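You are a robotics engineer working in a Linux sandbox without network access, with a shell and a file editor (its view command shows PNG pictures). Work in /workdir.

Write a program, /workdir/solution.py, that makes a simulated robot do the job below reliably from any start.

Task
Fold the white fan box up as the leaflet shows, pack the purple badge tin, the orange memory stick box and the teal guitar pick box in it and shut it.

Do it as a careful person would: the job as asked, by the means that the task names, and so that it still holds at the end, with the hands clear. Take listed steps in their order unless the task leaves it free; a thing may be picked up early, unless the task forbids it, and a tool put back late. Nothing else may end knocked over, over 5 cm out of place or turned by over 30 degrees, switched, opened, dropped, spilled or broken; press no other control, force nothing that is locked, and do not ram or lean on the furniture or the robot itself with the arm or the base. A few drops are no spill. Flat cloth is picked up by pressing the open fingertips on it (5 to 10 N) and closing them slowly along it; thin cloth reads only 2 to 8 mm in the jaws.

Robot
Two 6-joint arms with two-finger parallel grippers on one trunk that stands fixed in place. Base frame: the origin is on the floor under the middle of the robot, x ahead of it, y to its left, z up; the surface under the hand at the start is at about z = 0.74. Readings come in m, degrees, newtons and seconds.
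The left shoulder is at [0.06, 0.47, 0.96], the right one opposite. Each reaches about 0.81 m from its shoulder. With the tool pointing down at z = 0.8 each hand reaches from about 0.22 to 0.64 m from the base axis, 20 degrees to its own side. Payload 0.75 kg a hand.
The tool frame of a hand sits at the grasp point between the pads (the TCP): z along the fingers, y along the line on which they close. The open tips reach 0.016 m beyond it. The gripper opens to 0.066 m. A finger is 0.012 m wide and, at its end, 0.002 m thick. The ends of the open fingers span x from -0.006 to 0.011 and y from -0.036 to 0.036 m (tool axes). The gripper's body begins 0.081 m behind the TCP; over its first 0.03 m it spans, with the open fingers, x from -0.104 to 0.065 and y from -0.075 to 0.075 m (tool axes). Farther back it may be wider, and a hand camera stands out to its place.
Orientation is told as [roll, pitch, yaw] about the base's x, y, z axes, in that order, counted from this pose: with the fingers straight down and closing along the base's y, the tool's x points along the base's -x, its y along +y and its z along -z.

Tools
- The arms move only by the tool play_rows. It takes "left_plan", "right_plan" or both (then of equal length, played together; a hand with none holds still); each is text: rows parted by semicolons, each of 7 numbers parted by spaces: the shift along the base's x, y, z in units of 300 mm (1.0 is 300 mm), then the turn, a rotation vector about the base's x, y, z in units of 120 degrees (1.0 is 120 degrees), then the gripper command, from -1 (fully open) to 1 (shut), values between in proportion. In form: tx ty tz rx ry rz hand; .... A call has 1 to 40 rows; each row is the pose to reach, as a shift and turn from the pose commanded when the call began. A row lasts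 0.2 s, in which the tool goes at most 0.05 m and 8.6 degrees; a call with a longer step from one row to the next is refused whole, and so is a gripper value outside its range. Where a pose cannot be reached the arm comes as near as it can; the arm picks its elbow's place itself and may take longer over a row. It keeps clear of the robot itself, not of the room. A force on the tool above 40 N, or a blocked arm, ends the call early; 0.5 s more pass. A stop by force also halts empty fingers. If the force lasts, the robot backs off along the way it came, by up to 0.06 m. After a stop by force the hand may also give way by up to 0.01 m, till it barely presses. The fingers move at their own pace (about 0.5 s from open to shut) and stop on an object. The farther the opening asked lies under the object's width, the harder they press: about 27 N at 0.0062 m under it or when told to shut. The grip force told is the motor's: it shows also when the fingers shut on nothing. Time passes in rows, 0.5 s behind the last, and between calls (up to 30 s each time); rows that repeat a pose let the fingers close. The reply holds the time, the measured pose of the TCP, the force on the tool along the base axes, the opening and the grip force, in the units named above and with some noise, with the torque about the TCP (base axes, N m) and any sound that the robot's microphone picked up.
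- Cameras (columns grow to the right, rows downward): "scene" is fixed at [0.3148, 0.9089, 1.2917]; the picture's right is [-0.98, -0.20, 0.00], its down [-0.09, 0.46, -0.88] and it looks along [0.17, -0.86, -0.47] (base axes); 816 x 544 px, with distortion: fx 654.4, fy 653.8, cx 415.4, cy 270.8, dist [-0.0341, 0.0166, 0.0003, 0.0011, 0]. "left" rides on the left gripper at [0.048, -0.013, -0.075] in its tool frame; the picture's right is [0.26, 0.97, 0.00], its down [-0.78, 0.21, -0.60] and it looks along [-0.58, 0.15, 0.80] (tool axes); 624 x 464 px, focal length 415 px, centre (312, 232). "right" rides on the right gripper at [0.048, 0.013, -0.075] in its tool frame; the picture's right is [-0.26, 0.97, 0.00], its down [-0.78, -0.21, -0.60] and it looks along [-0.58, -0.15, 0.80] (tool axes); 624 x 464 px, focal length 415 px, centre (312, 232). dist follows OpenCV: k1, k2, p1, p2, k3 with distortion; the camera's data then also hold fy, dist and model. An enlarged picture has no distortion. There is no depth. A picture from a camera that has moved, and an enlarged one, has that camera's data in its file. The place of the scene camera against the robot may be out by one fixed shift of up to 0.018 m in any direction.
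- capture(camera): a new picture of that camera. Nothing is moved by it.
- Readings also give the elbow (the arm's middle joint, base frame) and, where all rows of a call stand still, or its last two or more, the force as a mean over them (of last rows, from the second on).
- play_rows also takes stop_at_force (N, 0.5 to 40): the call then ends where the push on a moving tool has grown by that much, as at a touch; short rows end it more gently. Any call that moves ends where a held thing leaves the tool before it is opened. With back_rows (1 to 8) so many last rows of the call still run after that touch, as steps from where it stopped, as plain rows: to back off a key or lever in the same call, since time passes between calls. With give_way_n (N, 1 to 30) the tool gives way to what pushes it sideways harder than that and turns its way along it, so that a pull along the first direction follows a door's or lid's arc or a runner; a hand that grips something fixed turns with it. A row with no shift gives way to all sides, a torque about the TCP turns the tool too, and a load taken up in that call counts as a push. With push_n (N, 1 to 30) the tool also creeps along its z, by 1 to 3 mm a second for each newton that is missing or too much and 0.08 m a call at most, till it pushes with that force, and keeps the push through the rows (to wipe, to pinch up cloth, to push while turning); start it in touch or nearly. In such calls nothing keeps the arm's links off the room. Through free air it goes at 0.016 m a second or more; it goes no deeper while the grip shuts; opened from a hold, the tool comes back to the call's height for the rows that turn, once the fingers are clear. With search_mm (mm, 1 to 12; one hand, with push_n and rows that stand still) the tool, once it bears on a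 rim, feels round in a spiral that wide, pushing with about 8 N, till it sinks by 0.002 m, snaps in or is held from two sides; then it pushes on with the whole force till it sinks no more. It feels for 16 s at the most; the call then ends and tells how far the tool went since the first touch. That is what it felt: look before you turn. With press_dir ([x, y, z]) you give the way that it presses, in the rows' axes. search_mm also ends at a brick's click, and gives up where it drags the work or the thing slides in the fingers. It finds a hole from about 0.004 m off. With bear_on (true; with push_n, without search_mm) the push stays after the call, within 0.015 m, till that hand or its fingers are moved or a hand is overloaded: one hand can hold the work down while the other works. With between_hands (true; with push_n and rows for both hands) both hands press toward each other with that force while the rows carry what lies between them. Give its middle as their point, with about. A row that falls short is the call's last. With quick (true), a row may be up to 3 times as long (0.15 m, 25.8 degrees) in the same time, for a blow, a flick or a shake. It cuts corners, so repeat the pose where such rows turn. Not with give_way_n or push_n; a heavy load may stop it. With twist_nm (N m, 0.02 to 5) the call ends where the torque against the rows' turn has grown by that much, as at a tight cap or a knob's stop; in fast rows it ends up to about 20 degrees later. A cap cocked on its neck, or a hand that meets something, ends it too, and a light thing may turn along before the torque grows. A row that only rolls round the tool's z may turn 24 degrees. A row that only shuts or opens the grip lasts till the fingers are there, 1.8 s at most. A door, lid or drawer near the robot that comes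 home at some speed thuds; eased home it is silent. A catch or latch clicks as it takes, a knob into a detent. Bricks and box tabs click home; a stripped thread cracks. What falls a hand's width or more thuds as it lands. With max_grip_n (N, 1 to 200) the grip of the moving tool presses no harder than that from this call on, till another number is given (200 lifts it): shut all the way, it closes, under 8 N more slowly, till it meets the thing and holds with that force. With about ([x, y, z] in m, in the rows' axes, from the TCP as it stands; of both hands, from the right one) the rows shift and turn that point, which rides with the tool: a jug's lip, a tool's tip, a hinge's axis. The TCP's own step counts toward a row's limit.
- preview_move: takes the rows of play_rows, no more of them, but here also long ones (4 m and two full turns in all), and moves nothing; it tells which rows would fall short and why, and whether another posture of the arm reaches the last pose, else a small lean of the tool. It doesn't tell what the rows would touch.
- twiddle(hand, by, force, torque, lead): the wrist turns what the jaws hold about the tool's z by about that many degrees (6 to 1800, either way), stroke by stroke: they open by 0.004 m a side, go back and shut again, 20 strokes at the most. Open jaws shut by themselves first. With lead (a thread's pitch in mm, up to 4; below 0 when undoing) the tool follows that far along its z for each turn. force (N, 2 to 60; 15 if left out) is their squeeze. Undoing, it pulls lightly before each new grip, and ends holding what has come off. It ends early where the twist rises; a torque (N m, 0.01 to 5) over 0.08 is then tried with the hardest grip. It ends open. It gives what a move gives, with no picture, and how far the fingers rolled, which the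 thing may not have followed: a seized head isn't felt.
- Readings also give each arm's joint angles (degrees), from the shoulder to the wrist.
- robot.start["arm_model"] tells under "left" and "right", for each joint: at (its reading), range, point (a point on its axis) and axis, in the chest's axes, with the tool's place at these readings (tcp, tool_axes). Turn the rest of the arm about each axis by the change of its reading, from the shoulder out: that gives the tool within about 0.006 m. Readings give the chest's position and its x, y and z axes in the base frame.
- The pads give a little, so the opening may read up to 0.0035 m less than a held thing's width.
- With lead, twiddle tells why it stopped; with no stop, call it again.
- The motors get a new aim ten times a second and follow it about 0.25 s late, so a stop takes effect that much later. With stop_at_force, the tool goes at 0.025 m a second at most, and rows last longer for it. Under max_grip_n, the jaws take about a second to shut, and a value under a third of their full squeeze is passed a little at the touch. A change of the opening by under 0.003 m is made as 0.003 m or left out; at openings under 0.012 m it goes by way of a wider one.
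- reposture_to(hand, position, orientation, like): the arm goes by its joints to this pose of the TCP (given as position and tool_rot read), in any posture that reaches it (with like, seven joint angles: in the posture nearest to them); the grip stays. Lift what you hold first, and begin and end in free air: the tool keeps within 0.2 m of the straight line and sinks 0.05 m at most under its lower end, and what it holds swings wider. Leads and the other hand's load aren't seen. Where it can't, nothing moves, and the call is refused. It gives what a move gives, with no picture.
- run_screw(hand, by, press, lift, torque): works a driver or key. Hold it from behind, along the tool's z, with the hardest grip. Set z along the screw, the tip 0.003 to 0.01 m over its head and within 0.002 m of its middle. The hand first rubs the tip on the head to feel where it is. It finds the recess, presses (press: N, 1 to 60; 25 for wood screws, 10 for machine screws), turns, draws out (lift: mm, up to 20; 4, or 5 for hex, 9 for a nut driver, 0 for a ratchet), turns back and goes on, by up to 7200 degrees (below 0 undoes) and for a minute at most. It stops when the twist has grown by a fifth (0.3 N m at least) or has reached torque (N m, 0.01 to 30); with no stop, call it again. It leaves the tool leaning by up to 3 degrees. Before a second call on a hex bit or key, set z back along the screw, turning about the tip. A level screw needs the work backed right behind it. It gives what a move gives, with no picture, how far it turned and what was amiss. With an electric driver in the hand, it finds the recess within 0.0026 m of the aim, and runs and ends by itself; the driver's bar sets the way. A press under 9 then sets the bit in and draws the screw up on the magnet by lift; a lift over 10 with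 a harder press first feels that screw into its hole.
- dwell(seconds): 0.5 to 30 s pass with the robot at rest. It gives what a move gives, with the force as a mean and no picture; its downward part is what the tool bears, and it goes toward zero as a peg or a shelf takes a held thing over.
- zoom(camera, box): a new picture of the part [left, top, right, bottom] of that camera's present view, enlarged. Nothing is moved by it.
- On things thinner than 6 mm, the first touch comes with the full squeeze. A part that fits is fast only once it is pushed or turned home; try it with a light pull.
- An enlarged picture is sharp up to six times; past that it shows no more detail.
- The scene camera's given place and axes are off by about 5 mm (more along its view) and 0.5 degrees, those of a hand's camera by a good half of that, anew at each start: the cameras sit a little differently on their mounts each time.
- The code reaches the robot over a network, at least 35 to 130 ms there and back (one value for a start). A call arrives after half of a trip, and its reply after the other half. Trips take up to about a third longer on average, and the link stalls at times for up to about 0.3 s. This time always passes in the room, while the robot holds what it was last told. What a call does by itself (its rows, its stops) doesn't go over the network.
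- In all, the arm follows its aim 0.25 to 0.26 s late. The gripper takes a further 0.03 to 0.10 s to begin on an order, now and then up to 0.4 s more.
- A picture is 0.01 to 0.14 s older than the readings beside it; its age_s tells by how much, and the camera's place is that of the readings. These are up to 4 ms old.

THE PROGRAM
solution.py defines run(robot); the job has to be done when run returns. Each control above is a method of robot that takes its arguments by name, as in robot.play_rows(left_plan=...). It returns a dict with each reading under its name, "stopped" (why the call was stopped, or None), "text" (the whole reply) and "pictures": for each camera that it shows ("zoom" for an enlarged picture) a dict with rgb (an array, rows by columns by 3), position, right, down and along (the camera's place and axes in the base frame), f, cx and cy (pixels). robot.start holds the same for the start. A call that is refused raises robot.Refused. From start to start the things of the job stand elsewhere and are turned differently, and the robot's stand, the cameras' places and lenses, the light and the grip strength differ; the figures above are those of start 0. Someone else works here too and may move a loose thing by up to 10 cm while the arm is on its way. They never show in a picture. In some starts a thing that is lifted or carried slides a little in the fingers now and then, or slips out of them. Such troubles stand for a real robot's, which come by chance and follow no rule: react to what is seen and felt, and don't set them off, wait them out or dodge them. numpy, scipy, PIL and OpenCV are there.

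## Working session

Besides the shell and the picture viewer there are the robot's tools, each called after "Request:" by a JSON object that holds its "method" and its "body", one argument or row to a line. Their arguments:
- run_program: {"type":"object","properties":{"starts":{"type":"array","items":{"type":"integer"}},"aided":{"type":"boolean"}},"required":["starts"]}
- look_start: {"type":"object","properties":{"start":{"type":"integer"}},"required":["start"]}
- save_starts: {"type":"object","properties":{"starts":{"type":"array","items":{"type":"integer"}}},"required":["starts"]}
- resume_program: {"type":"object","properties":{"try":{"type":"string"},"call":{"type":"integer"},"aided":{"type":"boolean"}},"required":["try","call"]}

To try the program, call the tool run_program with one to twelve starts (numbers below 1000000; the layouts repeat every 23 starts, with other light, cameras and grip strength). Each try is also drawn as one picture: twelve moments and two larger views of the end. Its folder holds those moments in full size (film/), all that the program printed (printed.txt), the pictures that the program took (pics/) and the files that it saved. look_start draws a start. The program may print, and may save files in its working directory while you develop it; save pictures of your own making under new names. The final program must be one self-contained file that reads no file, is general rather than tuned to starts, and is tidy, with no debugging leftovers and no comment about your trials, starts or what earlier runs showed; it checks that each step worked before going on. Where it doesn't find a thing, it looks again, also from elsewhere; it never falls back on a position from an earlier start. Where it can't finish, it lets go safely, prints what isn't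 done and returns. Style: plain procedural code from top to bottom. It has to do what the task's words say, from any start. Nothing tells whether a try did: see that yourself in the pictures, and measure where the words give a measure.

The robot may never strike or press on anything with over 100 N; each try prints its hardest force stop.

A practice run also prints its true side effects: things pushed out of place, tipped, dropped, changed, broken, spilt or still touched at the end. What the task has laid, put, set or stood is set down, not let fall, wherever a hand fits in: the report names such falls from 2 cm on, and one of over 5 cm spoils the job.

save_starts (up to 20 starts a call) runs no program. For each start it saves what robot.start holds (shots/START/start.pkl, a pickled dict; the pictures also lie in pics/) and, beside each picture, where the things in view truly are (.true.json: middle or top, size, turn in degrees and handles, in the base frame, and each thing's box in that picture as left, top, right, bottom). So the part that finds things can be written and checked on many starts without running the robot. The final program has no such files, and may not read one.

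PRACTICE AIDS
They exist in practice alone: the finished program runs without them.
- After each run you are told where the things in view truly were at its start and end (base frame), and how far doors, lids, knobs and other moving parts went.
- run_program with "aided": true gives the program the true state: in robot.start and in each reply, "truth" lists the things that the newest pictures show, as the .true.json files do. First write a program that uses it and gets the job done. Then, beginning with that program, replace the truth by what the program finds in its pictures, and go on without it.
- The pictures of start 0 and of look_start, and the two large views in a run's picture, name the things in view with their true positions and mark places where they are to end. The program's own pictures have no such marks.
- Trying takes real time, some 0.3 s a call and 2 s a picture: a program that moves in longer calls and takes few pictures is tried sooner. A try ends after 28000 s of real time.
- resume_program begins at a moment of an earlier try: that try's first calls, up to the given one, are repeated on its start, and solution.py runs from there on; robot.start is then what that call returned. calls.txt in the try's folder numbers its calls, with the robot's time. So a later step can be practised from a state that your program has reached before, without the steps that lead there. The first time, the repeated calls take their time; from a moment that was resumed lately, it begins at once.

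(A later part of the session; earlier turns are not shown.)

```bash
cd /workdir; a=$(grep -n "^GOODS" solution.py | cut -d: -f1); b=$(grep -n "the job$" solution.py | cut -d: -f1); sed -n "$((a-4)),${b}p" solution.py; tail -42 solution.py
```

```text
# ---------------------------------------------------------------- the goods
# A good's frame: origin in the middle of its underside, x along its length.

GOODS = {'badge tin': (.05, .05, .018), 'memory stick box': (.07, .032, .017), 'pick box': (.052, .038, .017)}
BOARD = .009
# Each good's place u, v in the box, the fingers' heading there (0: closing along v) and the grasps' turns that suit it
SLOTS = {'badge tin': (-.027, -.012, 90, range(0, 360, 30)), 'memory stick box': (0, .039, 0, (0, 180)),
         'pick box': (.032, -.012, 90, (0, 180))}


def solid(name):
    """Corner points of a good."""
    length, width, height = GOODS[name]
    if length == width:
        return np.array([(width / 2 * cos(a), width / 2 * sin(a), z) for a in range(0, 360, 10) for z in (0, height)])
    return corners((-length / 2, length / 2), (-width / 2, width / 2), (0, height))


def colours(view, vivid=1.0):
    """Masks of what has the colour of each good, at least this vividly, and of the board and the table."""
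    r, g, b = np.log(cv2.GaussianBlur(view['rgb'].astype(np.float32), (0, 0), 1) + 12).transpose(2, 0, 1)
    red, blue = r - g, b - g
    return {'badge tin': (blue > .27 * vivid) & (blue > red + .05 * vivid),
            'memory stick box': (red > np.clip(-.5 * blue, .55 * vivid, .55)) & (blue < -.2 * vivid) & (r > 4.3),
            'pick box': (red < -.38 * vivid) & (np.abs(blue) < .17),
            'board': (red > .1) & (blue < -.05),
            'table': (red > -.42) & (red + blue < -.12) & (red < .05) & (blue > -.45)}


def on_plane(view, px, z):
    C = view_pose(view)
    rays = pixel_rays(view, C, np.asarray(px, float))
    return C[:3, 3] + rays * ((z - C[2, 3]) / np.minimum(rays[:, 2], -.05))[:, None]


def fit_outline(view, name, px, z):
    """Pose of a good, resting at height z, whose outline matches the hull of these pixels; and the misfit in mm.
    Its sides may be too dark to show their colour."""
    C = view_pose(view)
    ways = np.array([(cos(a), sin(a)) for a in range(0, 360, 10)])
    extreme = px[(px @ ways.T).argmax(0)]
    blocked = cv2.dilate(np.pad(view['hidden'][1:-1, 1:-1], 1, constant_values=1), square(7))
    whole = blocked[extreme[:, 1], extreme[:, 0]] == 0
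    middle = on_plane(view, [extreme.mean(0)], z + .012)[0]
    per_mm = view['f'] / project(view, C, middle[None])[1][0] / 1000

    def at(x):
        return pose([middle[0] + x[0] / 1000, middle[1] + x[1] / 1000, z], rot(UP, x[2]))

    def misfit(x):
        model = project(view, C, apply(at(x), solid(name)))[0] @ ways.T
        seen, top, sides = (extreme * ways).sum(1) + .5, model[1::2].max(0), model.max(0)
        return np.r_[(np.maximum(seen - sides, 0) + whole * np.minimum(seen - top, 0)) / per_mm, x[:2] * .02]
    fits = [least_squares(misfit, [0, 0, yaw], loss='soft_l1', max_nfev=25) for yaw in (1, 46, 91, 136)]
    best = min(fits, key=lambda r: r.cost)
    return at(best.x), np.sqrt((best.fun ** 2).sum() / whole.sum()) if whole.mean() > .4 else np.inf


def candidates(view, name, vivid):
    """For the largest patches of a good's colour: the good's pose if it is that patch, and the misfit."""
    masks = colours(view, vivid)
    mask = cv2.morphologyEx((masks[name] & (view['hidden'] == 0)).astype(np.uint8), cv2.MORPH_OPEN, square(2))
    reach = int(.012 * view['f'] / (view_pose(view)[2, 3] - TABLE - .02))
    _, labels, stats, _ = cv2.connectedComponentsWithStats(cv2.dilate(mask, square(reach)))
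    for label in 1 + np.argsort(-stats[1:, cv2.CC_STAT_AREA])[:4]:
        px = np.argwhere((labels == label) & (mask > 0))[:, ::-1]
        x, y, _ = on_plane(view, [px.mean(0)], TABLE + .02)[0]
        if len(px) < 150 or not (.2 < x < .8 and abs(y) < .7):
            continue
        hull = cv2.fillConvexPoly(np.zeros_like(mask), cv2.convexHull(px.astype(np.int32)), 1)
        around = (cv2.dilate(hull, square(2 * reach)) > hull) & (view['hidden'] == 0)
        on_board = masks['board'][around].sum() > .5 * around.sum()
        yield fit_outline(view, name, px, TABLE + (THICK if on_card([x, y, TABLE]) else BOARD * on_board))


def locate(view, name, near, within=.03):
    """The pose of a good in this picture, or None. Bright light pales its colour, so paler patches are tried too,
    but these have to fit its outline more closely and to lie near the place given."""
    best, least = None, 4
    for vivid, doubt in ((1, 1), (.8, 1.6), (.62, 2)):
        for T, misfit in candidates(view, name, vivid):
            if misfit * doubt < least and (vivid == 1 or np.linalg.norm(T[:2, 3] - near) < within):
                best, least = T, misfit * doubt
            if least < 1.5:
                return best
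    return best


def on_card(point):
    u, v, _ = apply(inv(BOX['pose']), point)
    return abs(u) < .085 and -.06 < v < .27


def find_good(name, last=None):
    """Look for a good where it was last seen, then over the rest of the table."""
    spots = [(.42, -.13), (.4, .1), (.42, -.28), (.37, .33), (.55, -.1), (.55, .15), (.33, -.1)]
    looks = ([] if last is None else [(last[:2, 3], .25, .04)]) + [(spot, .34, 0) for spot in spots]
    for aside, wider in ((0, 0), (70, .13)):
        for spot, distance, within in looks:
            h = 'left' if spot[1] > .05 else 'right'
            make_way(h)
            T = locate(overview(h, np.r_[spot, TABLE + .01], distance, aside), name, spot, within + wider)
            if T is not None:
                return T
    raise Stuck('the %s was not found' % name)


def make_way(h):
    """Park the other hand, if it is near the middle."""
    other = HANDS[h == 'left']
    if abs(aim(other)[1, 3]) < .33 or aim(other)[2, 3] < .95:
        park(other)


def grasp(turn, tilt, sway=0):
    """Tool pose in a good's frame; at turn 0 the fingers close across its width."""
    R = rot(UP, turn) @ rot([1, 0, 0], sway) @ rot([0, 1, 0], tilt) @ DOWN
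    return pose([0, 0, .0055 + .004 * abs(sin(tilt)) + .01 * abs(sin(sway))] - R @ [.0025, 0, TIP], R)


def easiest(h, options):
    """Of a dict of tool poses, the joint room and key of the one that the arm takes most easily."""
    rated = [(min(joint_room(h, q), joint_room(h, ik(h, lifted(T, .07), q)), 15), np.abs(q - ARM[h]['q']).max(), key)
             for key, T in options.items() for q in postures(h, T) if q[4] > 0]
    return max(rated, default=(-99, 0, None), key=lambda r: r[0] - r[1] / 60)[::2]


def plan_packing(name, T):
    """The left hand's grasp of a good and the tool pose, in the box frame, in which it sets it down; or None."""
    u, v, closing, turns = SLOTS[name]
    room, turn = easiest('left', {turn: T @ grasp(turn, 0) for turn in turns})
    slots = {spin: pose([u, v, THICK]) @ grasp(spin, 0) for spin in (closing, closing + 180)}
    _, spin = easiest('left', {spin: BOX['pose'] @ S for spin, S in slots.items()})
    return (grasp(turn, 0), slots[spin]) if room > 3 else None


def free_spot():
    """A bare spot of the table that both hands reach."""
    make_way('left')
    view = overview('left', np.array([.34, .09, TABLE]), .33)
    bare = np.pad(colours(view)['table'] & (view['hidden'] == 0), 1)
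    disc = np.array([(r * cos(a), r * sin(a), 0) for r in (.012, .028, .046) for a in range(0, 360, 12)])
    spots = [np.array([x, y, TABLE]) for x in np.arange(.3, .41, .02) for y in np.arange(0, .2, .015)]
    for spot in sorted(spots, key=lambda p: np.linalg.norm(p - shoulder('right'))):
        px, _ = project(view, view_pose(view), spot + disc)
        px = np.clip(px + 1.5, 0, np.array(bare.shape[::-1]) - 1).astype(int)
        if np.hypot(*(spot - shoulder('left'))[:2]) < .53 and bare[px[:, 1], px[:, 0]].mean() > .97:
            return spot
    raise Stuck('there is no bare spot between the hands')


def plan_relay(name, T, spot):
    """The hand and grasp that take a good from where it lies, and the tool pose in which they set it on this spot."""
    length, width, _ = GOODS[name]
    turns = range(0, 360, 30 if length == width else 90 if length < .055 else 180)
    for sway, steepest in ((0, 25), (0, 33), (8, 33), (15, 33), (15, 41)):
        rated = []
        for h in HANDS:
            for tilt in (t for t in (0, 15, -15, 25, -25, 33, -33, 41, -41) if abs(t) <= steepest):
                goals = {spin: pose(spot) @ grasp(spin, tilt) for spin in range(0, 360, 20)}
                here, turn = easiest(h, {(turn, s): T @ grasp(turn, tilt, s) for turn in turns for s in {sway, -sway}})
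                there, spin = easiest(h, goals)
                if min(here, there) > 2:
                    rated.append((min(here, there) - abs(tilt), h, grasp(turn[0], tilt, turn[1]), goals[spin]))
        if rated:
            return max(rated, key=lambda r: r[0])[1:]
    raise Stuck('the %s is out of reach' % name)


def take(h, name, T, G):
    """Look at a good again from close by and pick it up with this grasp. False if the hand is empty."""
    make_way(h)
    travel(h, choose(h, [[T @ G @ pose([0, 0, -.06]), T @ G]])[1], OPEN, .06)
    seen = locate(look(h), name, T[:2, 3])
    for aside in (.035, -.035):
        if seen is None:
            with suppress(Stuck):
                move(h, [T @ G @ pose([.02, aside, -.12])])
                seen = locate(look(h), name, T[:2, 3])
    if seen is None or apart(seen, T)[0] > .03:
        return False
    length, width, _ = GOODS[name]
    turn = (heading((inv(T) @ seen)[:, 0]) + 90) % 180 - 90
    if abs(turn) > 25 and length != width:
        return False
    T = pose(seen[:3, 3], T[:3, :3] @ rot(UP, turn * (length != width)))
    across_it = length if abs(G[0, 1]) > .7 else width
    move(h, [T @ G @ pose([0, 0, -back]) for back in (.05, .035, .018, 0)], min(across_it + .022, OPEN), step=.012)
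    settle(h, .0015)
    move(h, [T @ G] * 7, 0, max_grip_n=10)
    if abs(opening(h) + .001 - across_it) > .006 or STATE['reply'][h + '_grip_force'] < 3:
        release(h)
        return False
    ARM[h].update(load=[apply(inv(G), solid(name) * [1.15, 1.15, 1])], taken=T @ G)
    move(h, [lifted(T @ G, .02), lifted(T @ G, .06)], step=.015)
    return True


def release(h):
    move(h, [aim(h)] * 3, min(opening(h) + .009, OPEN))
    move(h, [aim(h) @ pose([0, 0, -.025]), lifted(aim(h), .07)], step=.015)
    ARM[h]['load'] = []


def go_over(h, T):
    travel(h, choose(h, [[lifted(T, .06), T]])[1], clear=.06)


def set_down(h, T):
    """Lower what the hand holds, if it is still there, until the tool is at this pose, and let go."""
    if opening(h) > .02:
        move(h, [lifted(T, .02), lifted(T, .005)], step=.012)
        settle(h, .0015)
        move(h, [T] * 3, push=-1.5 * UP)
    release(h)


def put_back(h):
    go_over(h, ARM[h]['taken'])
    set_down(h, ARM[h]['taken'])


def is_packed(name, T):
    u, v, _ = apply(inv(BOX['pose']) @ T, solid(name)).T
    return np.abs(u).max() < .068 and v.min() > -.047 and v.max() < .063


# ---------------------------------------------------------------- the job
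        with suppress(Moved):
            calibrate('left', (-.08, .12))
            park('left')
            calibrate_scene()
            return
    raise Stuck('the box is not seen clearly')


def pack_goods():
    for name in GOODS:
        pack(name)


def stand_clear():
    """Set down and let go of whatever is held, and take both hands out of the way."""
    for h in HANDS:
        with suppress(Stuck, STATE['robot'].Refused):
            if ARM[h]['load']:
                put_back(h)
        with suppress(Stuck, STATE['robot'].Refused):
            move(h, [aim(h)] * 3, min(opening(h) + .012, OPEN))
            move(h, [lifted(aim(h), .05)])
    for h in HANDS:
        with suppress(Stuck, STATE['robot'].Refused):
            park(h)


STEPS = [get_ready, raise_sides, fold_ears, crease_front, fold_front, pack_goods, fold_wings, fold_tuck, shut]


def run(robot):
    set_up(robot)
    for i, step in enumerate(STEPS):
        try:
            step()
        except Exception as why:
            left_over = ', '.join(s.__name__.replace('_', ' ') for s in STEPS[i:])
            print('Stopped: %s. Not done: %s.' % (str(why) or 'the box is not where it was seen', left_over))
            break
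    else:
        print('The box is folded, packed and shut.')
    stand_clear()
```

Request:
{"method": "run_program", "body": {
  "starts": [78,79,80,81,82,84,85,86,87,88,106,113],
  "aided": false
}}

```text
start 78: the program ran to its end; ended at 1441 s after 784 calls; force stops 6, the hardest at 50 N; side effects: none; picture: runs/127_start78/film.png
truly, at the start (base frame, m): white fan box middle [0.512, 0.195, 0.741], turned 0.0 degrees; purple badge tin middle [0.342, -0.202, 0.758], turned -13.0 degrees; white fan box inside top [0.512, 0.196, 0.743], turned 0.0 degrees; orange memory stick box middle [0.394, -0.14, 0.757], turned -32.0 degrees; teal guitar pick box middle [0.413, -0.063, 0.757], turned -16.0 degrees; brown goods board middle [0.384, -0.135, 0.744], turned -25.0 degrees; white fan box left side middle [0.403, 0.194, 0.741], turned to 0.0 degrees (shut 90.0, open 0.0); white fan box left front ear middle [0.404, 0.1, 0.741], turned to -0.0 degrees (shut 90.0, open 0.0); white fan box left back ear middle [0.402, 0.285, 0.741], turned to 0.0 degrees (shut 90.0, open 0.0); white fan box front wall middle [0.513, 0.103, 0.741], turned to -0.0 degrees (shut 90.0, open 0.0); white fan box wall top middle [0.513, 0.077, 0.741], turned to -0.0 degrees (shut 90.0, open 0.0); white fan box inner wall middle [0.513, 0.052, 0.741], turned to 0.0 degrees (shut 90.0, open 0.0); white fan box back wall middle [0.511, 0.287, 0.741], turned to -0.0 degrees (shut 90.0, open 0.0); white fan box left lid wing middle [0.412, 0.375, 0.741], turned to 0.0 degrees (shut 90.0, open 0.0); white fan box lid middle [0.511, 0.373, 0.741], turned to 0.0 degrees (shut 90.0, open 0.0); white fan box right side middle [0.621, 0.196, 0.741], turned to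 0.0 degrees (shut 90.0, open 0.0)
truly, at the end (base frame, m): white fan box middle [0.387, 0.185, 0.741], turned -18.0 degrees; white fan box inside top [0.387, 0.187, 0.743], turned -18.0 degrees; white fan box left lid wing middle [0.311, 0.214, 0.769], turned to 94.6 degrees (shut 90.0, open 0.0); white fan box left side middle [0.304, 0.212, 0.764], turned to 89.2 degrees (shut 90.0, open 0.0); white fan box lid middle [0.389, 0.192, 0.786], turned to 93.1 degrees (shut 90.0, open 0.0); white fan box back wall middle [0.408, 0.252, 0.764], turned to 87.2 degrees (shut 90.0, open 0.0); white fan box right back ear middle [0.465, 0.229, 0.764], turned to 89.3 degrees (shut 90.0, open 0.0); white fan box left front ear middle [0.311, 0.14, 0.764], turned to 89.6 degrees (shut 90.0, open 0.0); white fan box wall top middle [0.366, 0.122, 0.787], turned to 88.7 degrees (shut 90.0, open 0.0); white fan box lid flap middle [0.369, 0.13, 0.768], turned to 85.0 degrees (shut 90.0, open 0.0); white fan box inner wall middle [0.367, 0.126, 0.765], turned to 91.9 degrees (shut 90.0, open 0.0); white fan box front wall middle [0.365, 0.119, 0.764], turned to 89.4 degrees (shut 90.0, open 0.0); white fan box right lid wing middle [0.465, 0.165, 0.769], turned to 94.6 degrees (shut 90.0, open 0.0); white fan box right side middle [0.469, 0.159, 0.764], turned to 89.2 degrees (shut 90.0, open 0.0)
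truly, parts that move: white fan box left side turns from 90 (shut) to 0 (open) degrees: 0 at the start, 0 to 149.7 on the way, 89.2 at the end; white fan box left front ear turns from 90 (shut) to 0 (open) degrees: -0 at the start, -29.4 to 153.7 on the way, 89.6 at the end; white fan box left back ear turns from 90 (shut) to 0 (open) degrees: 0 at the start, -29.6 to 152.7 on the way, 89.4 at the end; white fan box front wall turns from 90 (shut) to 0 (open) degrees: -0 at the start, -0.1 to 92.2 on the way, 89.4 at the end; white fan box wall top turns from 90 (shut) to 0 (open) degrees: -0 at the start, -0 to 90.1 on the way, 88.7 at the end; white fan box inner wall turns from 90 (shut) to 0 (open) degrees: 0 at the start, 0 to 122.9 on the way, 91.9 at the end; white fan box back wall turns from 90 (shut) to 0 (open) degrees: -0 at the start, -1.3 to 90.5 on the way, 87.2 at the end; white fan box left lid wing turns from 90 (shut) to 0 (open) degrees: 0 at the start, 0 to 169.3 on the way, 94.6 at the end
The box is folded, packed and shut.

start 79: the program ran to its end; ended at 1229 s after 674 calls; force stops 1, the hardest at 44 N; side effects: none; picture: runs/127_start79/film.png
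truly, at the start (base frame, m): white fan box middle [0.458, 0.288, 0.741], turned -47.0 degrees; purple badge tin middle [0.396, 0.032, 0.758], turned -160.0 degrees; white fan box inside top [0.459, 0.289, 0.743], turned -47.0 degrees; orange memory stick box middle [0.387, -0.048, 0.757], turned -179.0 degrees; teal guitar pick box middle [0.413, -0.123, 0.757], turned -163.0 degrees; brown goods board middle [0.397, -0.046, 0.744], turned -172.0 degrees; white fan box wall top middle [0.371, 0.208, 0.741], turned to -0.0 degrees (shut 90.0, open 0.0); white fan box front wall middle [0.39, 0.225, 0.741], turned to -0.0 degrees (shut 90.0, open 0.0); white fan box inner wall middle [0.353, 0.19, 0.741], turned to 0.0 degrees (shut 90.0, open 0.0); white fan box left front ear middle [0.314, 0.304, 0.741], turned to -0.0 degrees (shut 90.0, open 0.0); white fan box left side middle [0.384, 0.368, 0.741], turned to 0.0 degrees (shut 90.0, open 0.0); white fan box right front ear middle [0.463, 0.144, 0.741], turned to -0.0 degrees (shut 90.0, open 0.0); white fan box right side middle [0.532, 0.208, 0.741], turned to 0.0 degrees (shut 90.0, open 0.0); white fan box back wall middle [0.525, 0.35, 0.741], turned to -0.0 degrees (shut 90.0, open 0.0); white fan box left back ear middle [0.451, 0.43, 0.741], turned to 0.0 degrees (shut 90.0, open 0.0); white fan box right back ear middle [0.599, 0.27, 0.741], turned to 0.0 degrees (shut 90.0, open 0.0)
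truly, at the end (base frame, m): white fan box middle [0.391, 0.183, 0.741], turned -21.0 degrees; white fan box inside top [0.392, 0.185, 0.743], turned -21.0 degrees; white fan box left back ear middle [0.357, 0.266, 0.764], turned to 89.3 degrees (shut 90.0, open 0.0); white fan box left lid wing middle [0.317, 0.216, 0.769], turned to 91.4 degrees (shut 90.0, open 0.0); white fan box left side middle [0.31, 0.214, 0.764], turned to 89.3 degrees (shut 90.0, open 0.0); white fan box lid middle [0.394, 0.19, 0.786], turned to 93.1 degrees (shut 90.0, open 0.0); white fan box back wall middle [0.416, 0.249, 0.764], turned to 87.2 degrees (shut 90.0, open 0.0); white fan box left front ear middle [0.314, 0.142, 0.764], turned to 89.6 degrees (shut 90.0, open 0.0); white fan box wall top middle [0.368, 0.121, 0.787], turned to 88.7 degrees (shut 90.0, open 0.0); white fan box lid flap middle [0.371, 0.129, 0.768], turned to 85.1 degrees (shut 90.0, open 0.0); white fan box inner wall middle [0.369, 0.124, 0.764], turned to 91.7 degrees (shut 90.0, open 0.0); white fan box front wall middle [0.367, 0.118, 0.764], turned to 89.4 degrees (shut 90.0, open 0.0); white fan box right lid wing middle [0.47, 0.158, 0.769], turned to 89.2 degrees (shut 90.0, open 0.0); white fan box right side middle [0.473, 0.153, 0.764], turned to 89.2 degrees (shut 90.0, open 0.0)
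truly, parts that move: white fan box wall top turns from 90 (shut) to 0 (open) degrees: -0 at the start, -0 to 89.5 on the way, 88.7 at the end; white fan box front wall turns from 90 (shut) to 0 (open) degrees: -0 at the start, -0.1 to 91.1 on the way, 89.4 at the end; white fan box inner wall turns from 90 (shut) to 0 (open) degrees: 0 at the start, 0 to 120.7 on the way, 91.7 at the end; white fan box left front ear turns from 90 (shut) to 0 (open) degrees: -0 at the start, -31.3 to 156.6 on the way, 89.6 at the end; white fan box left side turns from 90 (shut) to 0 (open) degrees: 0 at the start, 0 to 150.1 on the way, 89.3 at the end; white fan box right front ear turns from 90 (shut) to 0 (open) degrees: -0 at the start, -32.5 to 157.7 on the way, 89.6 at the end; white fan box right side turns from 90 (shut) to 0 (open) degrees: 0 at the start, 0 to 150.4 on the way, 89.2 at the end; white fan box back wall turns from 90 (shut) to 0 (open) degrees: -0 at the start, -1.1 to 90.6 on the way, 87.2 at the end
The box is folded, packed and shut.

start 80: the program ran to its end; ended at 1270 s after 711 calls; force stops 2, the hardest at 44 N; side effects: none; picture: runs/127_start80/film.png
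truly, at the start (base frame, m): white fan box middle [0.334, 0.275, 0.741], turned -112.0 degrees; purple badge tin middle [0.45, -0.057, 0.758], turned 131.0 degrees; white fan box inside top [0.335, 0.274, 0.743], turned -112.0 degrees; orange memory stick box middle [0.372, -0.077, 0.757], turned 112.0 degrees; teal guitar pick box middle [0.311, -0.128, 0.757], turned 128.0 degrees; white fan box back wall middle [0.418, 0.24, 0.741], turned to -0.0 degrees (shut 90.0, open 0.0); white fan box left back ear middle [0.459, 0.341, 0.741], turned to 0.0 degrees (shut 90.0, open 0.0); white fan box left side middle [0.375, 0.376, 0.741], turned to 0.0 degrees (shut 90.0, open 0.0); white fan box right back ear middle [0.377, 0.139, 0.741], turned to 0.0 degrees (shut 90.0, open 0.0); white fan box right side middle [0.292, 0.174, 0.741], turned to 0.0 degrees (shut 90.0, open 0.0); brown goods board middle [0.377, -0.086, 0.744], turned 119.0 degrees; white fan box lid middle [0.499, 0.207, 0.741], turned to -0.0 degrees (shut 90.0, open 0.0); white fan box front wall middle [0.249, 0.31, 0.741], turned to -0.0 degrees (shut 90.0, open 0.0); white fan box wall top middle [0.225, 0.319, 0.741], turned to -0.0 degrees (shut 90.0, open 0.0); white fan box left lid wing middle [0.539, 0.298, 0.741], turned to 0.0 degrees (shut 90.0, open 0.0); white fan box right lid wing middle [0.464, 0.115, 0.741], turned to 0.0 degrees (shut 90.0, open 0.0)
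truly, at the end (base frame, m): white fan box middle [0.385, 0.181, 0.741], turned -17.0 degrees; white fan box inside top [0.385, 0.183, 0.743], turned -17.0 degrees; white fan box left lid wing middle [0.307, 0.209, 0.769], turned to 89.7 degrees (shut 90.0, open 0.0); white fan box left side middle [0.302, 0.206, 0.764], turned to 89.2 degrees (shut 90.0, open 0.0); white fan box back wall middle [0.405, 0.248, 0.764], turned to 87.2 degrees (shut 90.0, open 0.0); white fan box lid middle [0.387, 0.188, 0.786], turned to 92.9 degrees (shut 90.0, open 0.0); white fan box wall top middle [0.365, 0.118, 0.787], turned to 86.5 degrees (shut 90.0, open 0.0); white fan box lid flap middle [0.368, 0.126, 0.768], turned to 86.6 degrees (shut 90.0, open 0.0); white fan box inner wall middle [0.366, 0.121, 0.765], turned to 92.5 degrees (shut 90.0, open 0.0); white fan box right lid wing middle [0.463, 0.161, 0.77], turned to 93.9 degrees (shut 90.0, open 0.0); white fan box front wall middle [0.364, 0.115, 0.764], turned to 89.4 degrees (shut 90.0, open 0.0); white fan box right side middle [0.468, 0.155, 0.764], turned to 89.2 degrees (shut 90.0, open 0.0)
truly, parts that move: white fan box back wall turns from 90 (shut) to 0 (open) degrees: -0 at the start, -0.9 to 90.6 on the way, 87.2 at the end; white fan box left back ear turns from 90 (shut) to 0 (open) degrees: 0 at the start, -28 to 154 on the way, 89.3 at the end; white fan box left side turns from 90 (shut) to 0 (open) degrees: 0 at the start, 0 to 149.4 on the way, 89.2 at the end; white fan box right back ear turns from 90 (shut) to 0 (open) degrees: 0 at the start, -29.2 to 156.3 on the way, 89.3 at the end; white fan box right side turns from 90 (shut) to 0 (open) degrees: 0 at the start, 0 to 149.6 on the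 way, 89.2 at the end; white fan box lid turns from 90 (shut) to 0 (open) degrees: -0 at the start, -0 to 93 on the way, 92.9 at the end; white fan box front wall turns from 90 (shut) to 0 (open) degrees: -0 at the start, -0.1 to 90.8 on the way, 89.4 at the end; white fan box wall top turns from 90 (shut) to 0 (open) degrees: -0 at the start, -0 to 89.3 on the way, 86.5 at the end
The box is folded, packed and shut.

start 81: the program ran to its end; ended at 1439 s after 796 calls; force stops 5, the hardest at 44 N; side effects: none; picture: runs/127_start81/film.png
truly, at the start (base frame, m): white fan box middle [0.391, 0.304, 0.741], turned -29.0 degrees; purple badge tin middle [0.296, -0.05, 0.758], turned -87.0 degrees; white fan box inside top [0.391, 0.305, 0.743], turned -29.0 degrees; orange memory stick box middle [0.37, -0.082, 0.757], turned -106.0 degrees; teal guitar pick box middle [0.449, -0.08, 0.757], turned -90.0 degrees; brown goods board middle [0.371, -0.072, 0.744], turned -99.0 degrees; white fan box inner wall middle [0.322, 0.178, 0.741], turned to 0.0 degrees (shut 90.0, open 0.0); white fan box right front ear middle [0.441, 0.169, 0.741], turned to -0.0 degrees (shut 90.0, open 0.0); white fan box wall top middle [0.334, 0.2, 0.741], turned to -0.0 degrees (shut 90.0, open 0.0); white fan box left side middle [0.295, 0.356, 0.741], turned to 0.0 degrees (shut 90.0, open 0.0); white fan box front wall middle [0.347, 0.223, 0.741], turned to -0.0 degrees (shut 90.0, open 0.0); white fan box left front ear middle [0.25, 0.273, 0.741], turned to -0.0 degrees (shut 90.0, open 0.0); white fan box left back ear middle [0.339, 0.436, 0.741], turned to 0.0 degrees (shut 90.0, open 0.0); white fan box back wall middle [0.434, 0.384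, 0.741], turned to -0.0 degrees (shut 90.0, open 0.0); white fan box right side middle [0.487, 0.252, 0.741], turned to 0.0 degrees (shut 90.0, open 0.0); yellow kids t-shirt middle [0.633, -0.185, 0.772], its own corners (two of the hem, then the upper outer ends) [[0.554, -0.19, 0.741], [0.626, -0.181, 0.741], [0.682, -0.284, 0.741], [0.578, -0.109, 0.741]], the middle of its top edge [0.717, -0.208, 0.745], 20% lying open
truly, at the end (base frame, m): white fan box middle [0.382, 0.181, 0.741], turned -20.0 degrees; white fan box inside top [0.382, 0.183, 0.743], turned -20.0 degrees; white fan box left lid wing middle [0.307, 0.213, 0.77], turned to 93.4 degrees (shut 90.0, open 0.0); white fan box left side middle [0.3, 0.211, 0.764], turned to 89.1 degrees (shut 90.0, open 0.0); white fan box lid middle [0.384, 0.188, 0.786], turned to 92.9 degrees (shut 90.0, open 0.0); white fan box back wall middle [0.406, 0.247, 0.764], turned to 87.2 degrees (shut 90.0, open 0.0); white fan box right back ear middle [0.462, 0.222, 0.764], turned to 89.4 degrees (shut 90.0, open 0.0); white fan box left front ear middle [0.304, 0.139, 0.764], turned to 89.6 degrees (shut 90.0, open 0.0); white fan box wall top middle [0.359, 0.119, 0.787], turned to 87.8 degrees (shut 90.0, open 0.0); white fan box lid flap middle [0.362, 0.127, 0.768], turned to 85.9 degrees (shut 90.0, open 0.0); white fan box inner wall middle [0.36, 0.122, 0.765], turned to 92.1 degrees (shut 90.0, open 0.0); white fan box front wall middle [0.358, 0.116, 0.764], turned to 89.4 degrees (shut 90.0, open 0.0); white fan box right lid wing middle [0.461, 0.157, 0.77], turned to 89.2 degrees (shut 90.0, open 0.0); white fan box right side middle [0.463, 0.151, 0.764], turned to 89.1 degrees (shut 90.0, open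 0.0)
truly, parts that move: white fan box inner wall turns from 90 (shut) to 0 (open) degrees: 0 at the start, 0 to 119.1 on the way, 92.1 at the end; white fan box right front ear turns from 90 (shut) to 0 (open) degrees: -0 at the start, -31.1 to 155.5 on the way, 89.6 at the end; white fan box wall top turns from 90 (shut) to 0 (open) degrees: -0 at the start, -0 to 89.2 on the way, 87.8 at the end; white fan box left side turns from 90 (shut) to 0 (open) degrees: 0 at the start, 0 to 149.8 on the way, 89.1 at the end; white fan box front wall turns from 90 (shut) to 0 (open) degrees: -0 at the start, -0.1 to 90.7 on the way, 89.4 at the end; white fan box left front ear turns from 90 (shut) to 0 (open) degrees: -0 at the start, -30.6 to 154.4 on the way, 89.6 at the end; white fan box left back ear turns from 90 (shut) to 0 (open) degrees: 0 at the start, -30.9 to 153.3 on the way, 89.4 at the end; white fan box back wall turns from 90 (shut) to 0 (open) degrees: -0 at the start, -1.1 to 90.6 on the way, 87.2 at the end
The box is folded, packed and shut.

start 82: the program ran to its end; ended at 1237 s after 659 calls; force stops 0; side effects: none; picture: runs/127_start82/film.png
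truly, at the start (base frame, m): white fan box middle [0.411, 0.211, 0.741], turned -89.0 degrees; purple badge tin middle [0.391, -0.155, 0.758], turned 15.0 degrees; white fan box inside top [0.413, 0.211, 0.743], turned -89.0 degrees; orange memory stick box middle [0.407, -0.077, 0.757], turned -4.0 degrees; teal guitar pick box middle [0.388, 0.001, 0.757], turned 12.0 degrees; white fan box front wall middle [0.32, 0.209, 0.741], turned to -0.0 degrees (shut 90.0, open 0.0); white fan box wall top middle [0.294, 0.208, 0.741], turned to -0.0 degrees (shut 90.0, open 0.0); white fan box right front ear middle [0.32, 0.1, 0.741], turned to -0.0 degrees (shut 90.0, open 0.0); white fan box inner wall middle [0.268, 0.207, 0.741], turned to 0.0 degrees (shut 90.0, open 0.0); brown goods board middle [0.397, -0.077, 0.744], turned 3.0 degrees; white fan box right side middle [0.414, 0.102, 0.741], turned to 0.0 degrees (shut 90.0, open 0.0); white fan box left front ear middle [0.315, 0.318, 0.741], turned to -0.0 degrees (shut 90.0, open 0.0); white fan box left side middle [0.409, 0.32, 0.741], turned to 0.0 degrees (shut 90.0, open 0.0); white fan box back wall middle [0.503, 0.213, 0.741], turned to -0.0 degrees (shut 90.0, open 0.0); white fan box right back ear middle [0.505, 0.104, 0.741], turned to 0.0 degrees (shut 90.0, open 0.0); white fan box left back ear middle [0.5, 0.322, 0.741], turned to 0.0 degrees (shut 90.0, open 0.0)
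truly, at the end (base frame, m): white fan box middle [0.385, 0.189, 0.741], turned -19.0 degrees; white fan box inside top [0.386, 0.191, 0.743], turned -19.0 degrees; white fan box left back ear middle [0.349, 0.272, 0.764], turned to 89.3 degrees (shut 90.0, open 0.0); white fan box left lid wing middle [0.31, 0.221, 0.769], turned to 91.6 degrees (shut 90.0, open 0.0); white fan box left side middle [0.303, 0.218, 0.764], turned to 89.3 degrees (shut 90.0, open 0.0); white fan box lid middle [0.388, 0.196, 0.786], turned to 93.1 degrees (shut 90.0, open 0.0); white fan box back wall middle [0.409, 0.256, 0.764], turned to 87.2 degrees (shut 90.0, open 0.0); white fan box left front ear middle [0.309, 0.146, 0.764], turned to 89.6 degrees (shut 90.0, open 0.0); white fan box wall top middle [0.364, 0.127, 0.787], turned to 88.2 degrees (shut 90.0, open 0.0); white fan box lid flap middle [0.366, 0.134, 0.768], turned to 85.0 degrees (shut 90.0, open 0.0); white fan box inner wall middle [0.365, 0.13, 0.765], turned to 92.3 degrees (shut 90.0, open 0.0); white fan box front wall middle [0.362, 0.124, 0.764], turned to 89.4 degrees (shut 90.0, open 0.0); white fan box right lid wing middle [0.463, 0.167, 0.769], turned to 93.7 degrees (shut 90.0, open 0.0); white fan box right side middle [0.467, 0.161, 0.764], turned to 89.2 degrees (shut 90.0, open 0.0)
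truly, parts that move: white fan box front wall turns from 90 (shut) to 0 (open) degrees: -0 at the start, -0.2 to 90.7 on the way, 89.4 at the end; white fan box wall top turns from 90 (shut) to 0 (open) degrees: -0 at the start, -0 to 88.9 on the way, 88.2 at the end; white fan box right front ear turns from 90 (shut) to 0 (open) degrees: -0 at the start, -29.2 to 158.7 on the way, 89.6 at the end; white fan box inner wall turns from 90 (shut) to 0 (open) degrees: 0 at the start, 0 to 123.1 on the way, 92.3 at the end; white fan box right side turns from 90 (shut) to 0 (open) degrees: 0 at the start, 0 to 149.8 on the way, 89.2 at the end; white fan box left front ear turns from 90 (shut) to 0 (open) degrees: -0 at the start, -34.4 to 154.5 on the way, 89.6 at the end; white fan box left side turns from 90 (shut) to 0 (open) degrees: 0 at the start, 0 to 151 on the way, 89.3 at the end; white fan box back wall turns from 90 (shut) to 0 (open) degrees: -0 at the start, -0.7 to 90.6 on the way, 87.2 at the end
The box is folded, packed and shut.

start 84: the program ran to its end; ended at 1335 s after 714 calls; force stops 1, the hardest at 40 N; side effects: none; picture: runs/127_start84/film.png
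truly, at the start (base frame, m): white fan box middle [0.525, 0.224, 0.741], turned -5.0 degrees; purple badge tin middle [0.422, -0.064, 0.758], turned -166.0 degrees; white fan box inside top [0.526, 0.225, 0.743], turned -5.0 degrees; orange memory stick box middle [0.405, -0.142, 0.757], turned 175.0 degrees; teal guitar pick box middle [0.423, -0.22, 0.757], turned -169.0 degrees; white fan box left side middle [0.417, 0.232, 0.741], turned to 0.0 degrees (shut 90.0, open 0.0); white fan box left front ear middle [0.409, 0.138, 0.741], turned to -0.0 degrees (shut 90.0, open 0.0); brown goods board middle [0.415, -0.142, 0.744], turned -178.0 degrees; white fan box left back ear middle [0.424, 0.323, 0.741], turned to 0.0 degrees (shut 90.0, open 0.0); white fan box front wall middle [0.518, 0.132, 0.741], turned to -0.0 degrees (shut 90.0, open 0.0); white fan box wall top middle [0.516, 0.106, 0.741], turned to -0.0 degrees (shut 90.0, open 0.0); white fan box back wall middle [0.533, 0.315, 0.741], turned to -0.0 degrees (shut 90.0, open 0.0); white fan box inner wall middle [0.514, 0.081, 0.741], turned to 0.0 degrees (shut 90.0, open 0.0); white fan box left lid wing middle [0.442, 0.412, 0.741], turned to 0.0 degrees (shut 90.0, open 0.0); white fan box lid middle [0.54, 0.401, 0.741], turned to 0.0 degrees (shut 90.0, open 0.0); white fan box right side middle [0.634, 0.215, 0.741], turned to 0.0 degrees (shut 90.0, open 0.0)
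truly, at the end (base frame, m): white fan box middle [0.396, 0.188, 0.741], turned -18.0 degrees; white fan box inside top [0.397, 0.19, 0.743], turned -18.0 degrees; white fan box left lid wing middle [0.32, 0.217, 0.769], turned to 92.8 degrees (shut 90.0, open 0.0); white fan box left side middle [0.314, 0.214, 0.764], turned to 89.3 degrees (shut 90.0, open 0.0); white fan box lid middle [0.398, 0.195, 0.786], turned to 93.1 degrees (shut 90.0, open 0.0); white fan box back wall middle [0.418, 0.255, 0.764], turned to 87.2 degrees (shut 90.0, open 0.0); white fan box left front ear middle [0.321, 0.143, 0.764], turned to 89.6 degrees (shut 90.0, open 0.0); white fan box wall top middle [0.376, 0.125, 0.787], turned to 87.0 degrees (shut 90.0, open 0.0); white fan box lid flap middle [0.379, 0.133, 0.768], turned to 86.0 degrees (shut 90.0, open 0.0); white fan box inner wall middle [0.377, 0.129, 0.765], turned to 92.5 degrees (shut 90.0, open 0.0); white fan box front wall middle [0.375, 0.122, 0.764], turned to 89.4 degrees (shut 90.0, open 0.0); white fan box right lid wing middle [0.475, 0.168, 0.769], turned to 93.1 degrees (shut 90.0, open 0.0); white fan box right side middle [0.479, 0.162, 0.764], turned to 89.3 degrees (shut 90.0, open 0.0)
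truly, parts that move: white fan box left side turns from 90 (shut) to 0 (open) degrees: 0 at the start, 0 to 149.4 on the way, 89.3 at the end; white fan box left front ear turns from 90 (shut) to 0 (open) degrees: -0 at the start, -29.4 to 156.9 on the way, 89.6 at the end; white fan box left back ear turns from 90 (shut) to 0 (open) degrees: 0 at the start, -29.8 to 153.4 on the way, 89.3 at the end; white fan box front wall turns from 90 (shut) to 0 (open) degrees: -0 at the start, -0.1 to 90.7 on the way, 89.4 at the end; white fan box wall top turns from 90 (shut) to 0 (open) degrees: -0 at the start, -0 to 89.3 on the way, 87 at the end; white fan box back wall turns from 90 (shut) to 0 (open) degrees: -0 at the start, -1.2 to 90.6 on the way, 87.2 at the end; white fan box inner wall turns from 90 (shut) to 0 (open) degrees: 0 at the start, 0 to 120.1 on the way, 92.5 at the end; white fan box left lid wing turns from 90 (shut) to 0 (open) degrees: 0 at the start, 0 to 166.5 on the way, 92.8 at the end
The box is folded, packed and shut.

start 85: the program ran to its end; ended at 1264 s after 705 calls; force stops 2, the hardest at 52 N; side effects: none; picture: runs/127_start85/film.png
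truly, at the start (base frame, m): white fan box middle [0.381, 0.279, 0.741], turned -87.0 degrees; purple badge tin middle [0.368, -0.126, 0.758], turned 33.0 degrees; white fan box inside top [0.382, 0.279, 0.743], turned -87.0 degrees; orange memory stick box middle [0.358, -0.046, 0.757], turned 14.0 degrees; teal guitar pick box middle [0.316, 0.021, 0.757], turned 30.0 degrees; brown goods board middle [0.349, -0.05, 0.744], turned 21.0 degrees; white fan box right side middle [0.387, 0.17, 0.741], turned to 0.0 degrees (shut 90.0, open 0.0); white fan box front wall middle [0.289, 0.274, 0.741], turned to -0.0 degrees (shut 90.0, open 0.0); white fan box right front ear middle [0.293, 0.165, 0.741], turned to -0.0 degrees (shut 90.0, open 0.0); white fan box wall top middle [0.263, 0.272, 0.741], turned to -0.0 degrees (shut 90.0, open 0.0); white fan box inner wall middle [0.238, 0.271, 0.741], turned to 0.0 degrees (shut 90.0, open 0.0); white fan box right back ear middle [0.478, 0.176, 0.741], turned to 0.0 degrees (shut 90.0, open 0.0); white fan box back wall middle [0.472, 0.285, 0.741], turned to -0.0 degrees (shut 90.0, open 0.0); white fan box left side middle [0.374, 0.388, 0.741], turned to 0.0 degrees (shut 90.0, open 0.0); white fan box left front ear middle [0.28, 0.382, 0.741], turned to -0.0 degrees (shut 90.0, open 0.0); white fan box left back ear middle [0.465, 0.394, 0.741], turned to 0.0 degrees (shut 90.0, open 0.0)
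truly, at the end (base frame, m): white fan box middle [0.386, 0.191, 0.741], turned -19.0 degrees; white fan box inside top [0.387, 0.193, 0.743], turned -19.0 degrees; white fan box left lid wing middle [0.311, 0.222, 0.769], turned to 92.1 degrees (shut 90.0, open 0.0); white fan box left side middle [0.304, 0.219, 0.764], turned to 89.3 degrees (shut 90.0, open 0.0); white fan box lid middle [0.389, 0.198, 0.786], turned to 93.1 degrees (shut 90.0, open 0.0); white fan box back wall middle [0.409, 0.257, 0.764], turned to 87.2 degrees (shut 90.0, open 0.0); white fan box left front ear middle [0.31, 0.148, 0.764], turned to 89.6 degrees (shut 90.0, open 0.0); white fan box wall top middle [0.365, 0.129, 0.787], turned to 88.7 degrees (shut 90.0, open 0.0); white fan box right back ear middle [0.466, 0.233, 0.764], turned to 89.3 degrees (shut 90.0, open 0.0); white fan box lid flap middle [0.367, 0.136, 0.768], turned to 85.0 degrees (shut 90.0, open 0.0); white fan box inner wall middle [0.366, 0.132, 0.764], turned to 91.8 degrees (shut 90.0, open 0.0); white fan box front wall middle [0.364, 0.125, 0.764], turned to 89.4 degrees (shut 90.0, open 0.0); white fan box right lid wing middle [0.465, 0.169, 0.769], turned to 92.3 degrees (shut 90.0, open 0.0); white fan box right side middle [0.468, 0.163, 0.764], turned to 89.3 degrees (shut 90.0, open 0.0)
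truly, parts that move: white fan box right side turns from 90 (shut) to 0 (open) degrees: 0 at the start, 0 to 150.4 on the way, 89.3 at the end; white fan box front wall turns from 90 (shut) to 0 (open) degrees: -0 at the start, -0.1 to 91.3 on the way, 89.4 at the end; white fan box right front ear turns from 90 (shut) to 0 (open) degrees: -0 at the start, -31.6 to 158.3 on the way, 89.6 at the end; white fan box wall top turns from 90 (shut) to 0 (open) degrees: -0 at the start, -0 to 89.2 on the way, 88.7 at the end; white fan box inner wall turns from 90 (shut) to 0 (open) degrees: 0 at the start, 0 to 121 on the way, 91.8 at the end; white fan box right back ear turns from 90 (shut) to 0 (open) degrees: 0 at the start, -31.9 to 156.4 on the way, 89.3 at the end; white fan box back wall turns from 90 (shut) to 0 (open) degrees: -0 at the start, -0.9 to 90.5 on the way, 87.2 at the end; white fan box left side turns from 90 (shut) to 0 (open) degrees: 0 at the start, 0 to 150.1 on the way, 89.3 at the end
The box is folded, packed and shut.

start 86: the program ran to its end; ended at 1436 s after 809 calls; force stops 8, the hardest at 48 N; side effects: none; picture: runs/127_start86/film.png
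truly, at the start (base frame, m): white fan box middle [0.48, 0.102, 0.741], turned -12.0 degrees; purple badge tin middle [0.484, -0.277, 0.758], turned 77.0 degrees; white fan box inside top [0.48, 0.103, 0.743], turned -12.0 degrees; orange memory stick box middle [0.421, -0.226, 0.757], turned 58.0 degrees; teal guitar pick box middle [0.344, -0.206, 0.757], turned 74.0 degrees; white fan box left front ear middle [0.353, 0.033, 0.741], turned to -0.0 degrees (shut 90.0, open 0.0); white fan box left side middle [0.373, 0.125, 0.741], turned to 0.0 degrees (shut 90.0, open 0.0); brown goods board middle [0.417, -0.235, 0.744], turned 65.0 degrees; white fan box front wall middle [0.46, 0.012, 0.741], turned to -0.0 degrees (shut 90.0, open 0.0); white fan box wall top middle [0.455, -0.013, 0.741], turned to -0.0 degrees (shut 90.0, open 0.0); white fan box inner wall middle [0.449, -0.038, 0.741], turned to 0.0 degrees (shut 90.0, open 0.0); white fan box left back ear middle [0.393, 0.214, 0.741], turned to 0.0 degrees (shut 90.0, open 0.0); white fan box back wall middle [0.5, 0.191, 0.741], turned to -0.0 degrees (shut 90.0, open 0.0); white fan box right front ear middle [0.566, -0.014, 0.741], turned to -0.0 degrees (shut 90.0, open 0.0); white fan box right side middle [0.587, 0.078, 0.741], turned to 0.0 degrees (shut 90.0, open 0.0); white fan box left lid wing middle [0.423, 0.3, 0.741], turned to 0.0 degrees (shut 90.0, open 0.0)
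truly, at the end (base frame, m): white fan box middle [0.374, 0.183, 0.741], turned -19.0 degrees; white fan box inside top [0.374, 0.184, 0.743], turned -19.0 degrees; white fan box left lid wing middle [0.299, 0.213, 0.768], turned to 95.1 degrees (shut 90.0, open 0.0); white fan box left side middle [0.291, 0.21, 0.764], turned to 89.4 degrees (shut 90.0, open 0.0); white fan box back wall middle [0.396, 0.249, 0.764], turned to 87.3 degrees (shut 90.0, open 0.0); white fan box lid middle [0.376, 0.189, 0.785], turned to 94.0 degrees (shut 90.0, open 0.0); white fan box wall top middle [0.353, 0.12, 0.787], turned to 87.0 degrees (shut 90.0, open 0.0); white fan box lid flap middle [0.355, 0.128, 0.765], turned to 85.6 degrees (shut 90.0, open 0.0); white fan box inner wall middle [0.354, 0.124, 0.765], turned to 92.1 degrees (shut 90.0, open 0.0); white fan box front wall middle [0.352, 0.117, 0.764], turned to 89.4 degrees (shut 90.0, open 0.0); white fan box right lid wing middle [0.451, 0.162, 0.768], turned to 94.8 degrees (shut 90.0, open 0.0); white fan box right side middle [0.456, 0.155, 0.764], turned to 89.4 degrees (shut 90.0, open 0.0); brown goods board middle [0.417, -0.235, 0.744], turned 65.0 degrees
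truly, parts that move: white fan box left front ear turns from 90 (shut) to 0 (open) degrees: -0 at the start, -29.7 to 153.7 on the way, 89.6 at the end; white fan box left side turns from 90 (shut) to 0 (open) degrees: 0 at the start, 0 to 150 on the way, 89.4 at the end; white fan box front wall turns from 90 (shut) to 0 (open) degrees: -0 at the start, -0.1 to 90.8 on the way, 89.4 at the end; white fan box wall top turns from 90 (shut) to 0 (open) degrees: -0 at the start, -0 to 89.2 on the way, 87 at the end; white fan box inner wall turns from 90 (shut) to 0 (open) degrees: 0 at the start, 0 to 122.9 on the way, 92.1 at the end; white fan box left back ear turns from 90 (shut) to 0 (open) degrees: 0 at the start, -29.9 to 153.8 on the way, 89.4 at the end; white fan box back wall turns from 90 (shut) to 0 (open) degrees: -0 at the start, -0.8 to 90.6 on the way, 87.3 at the end; white fan box right front ear turns from 90 (shut) to 0 (open) degrees: -0 at the start, -35.6 to 159.2 on the way, 89.6 at the end
The box is folded, packed and shut.

start 87: the program ran to its end; ended at 1323 s after 729 calls; force stops 5, the hardest at 45 N; side effects: none; picture: runs/127_start87/film.png
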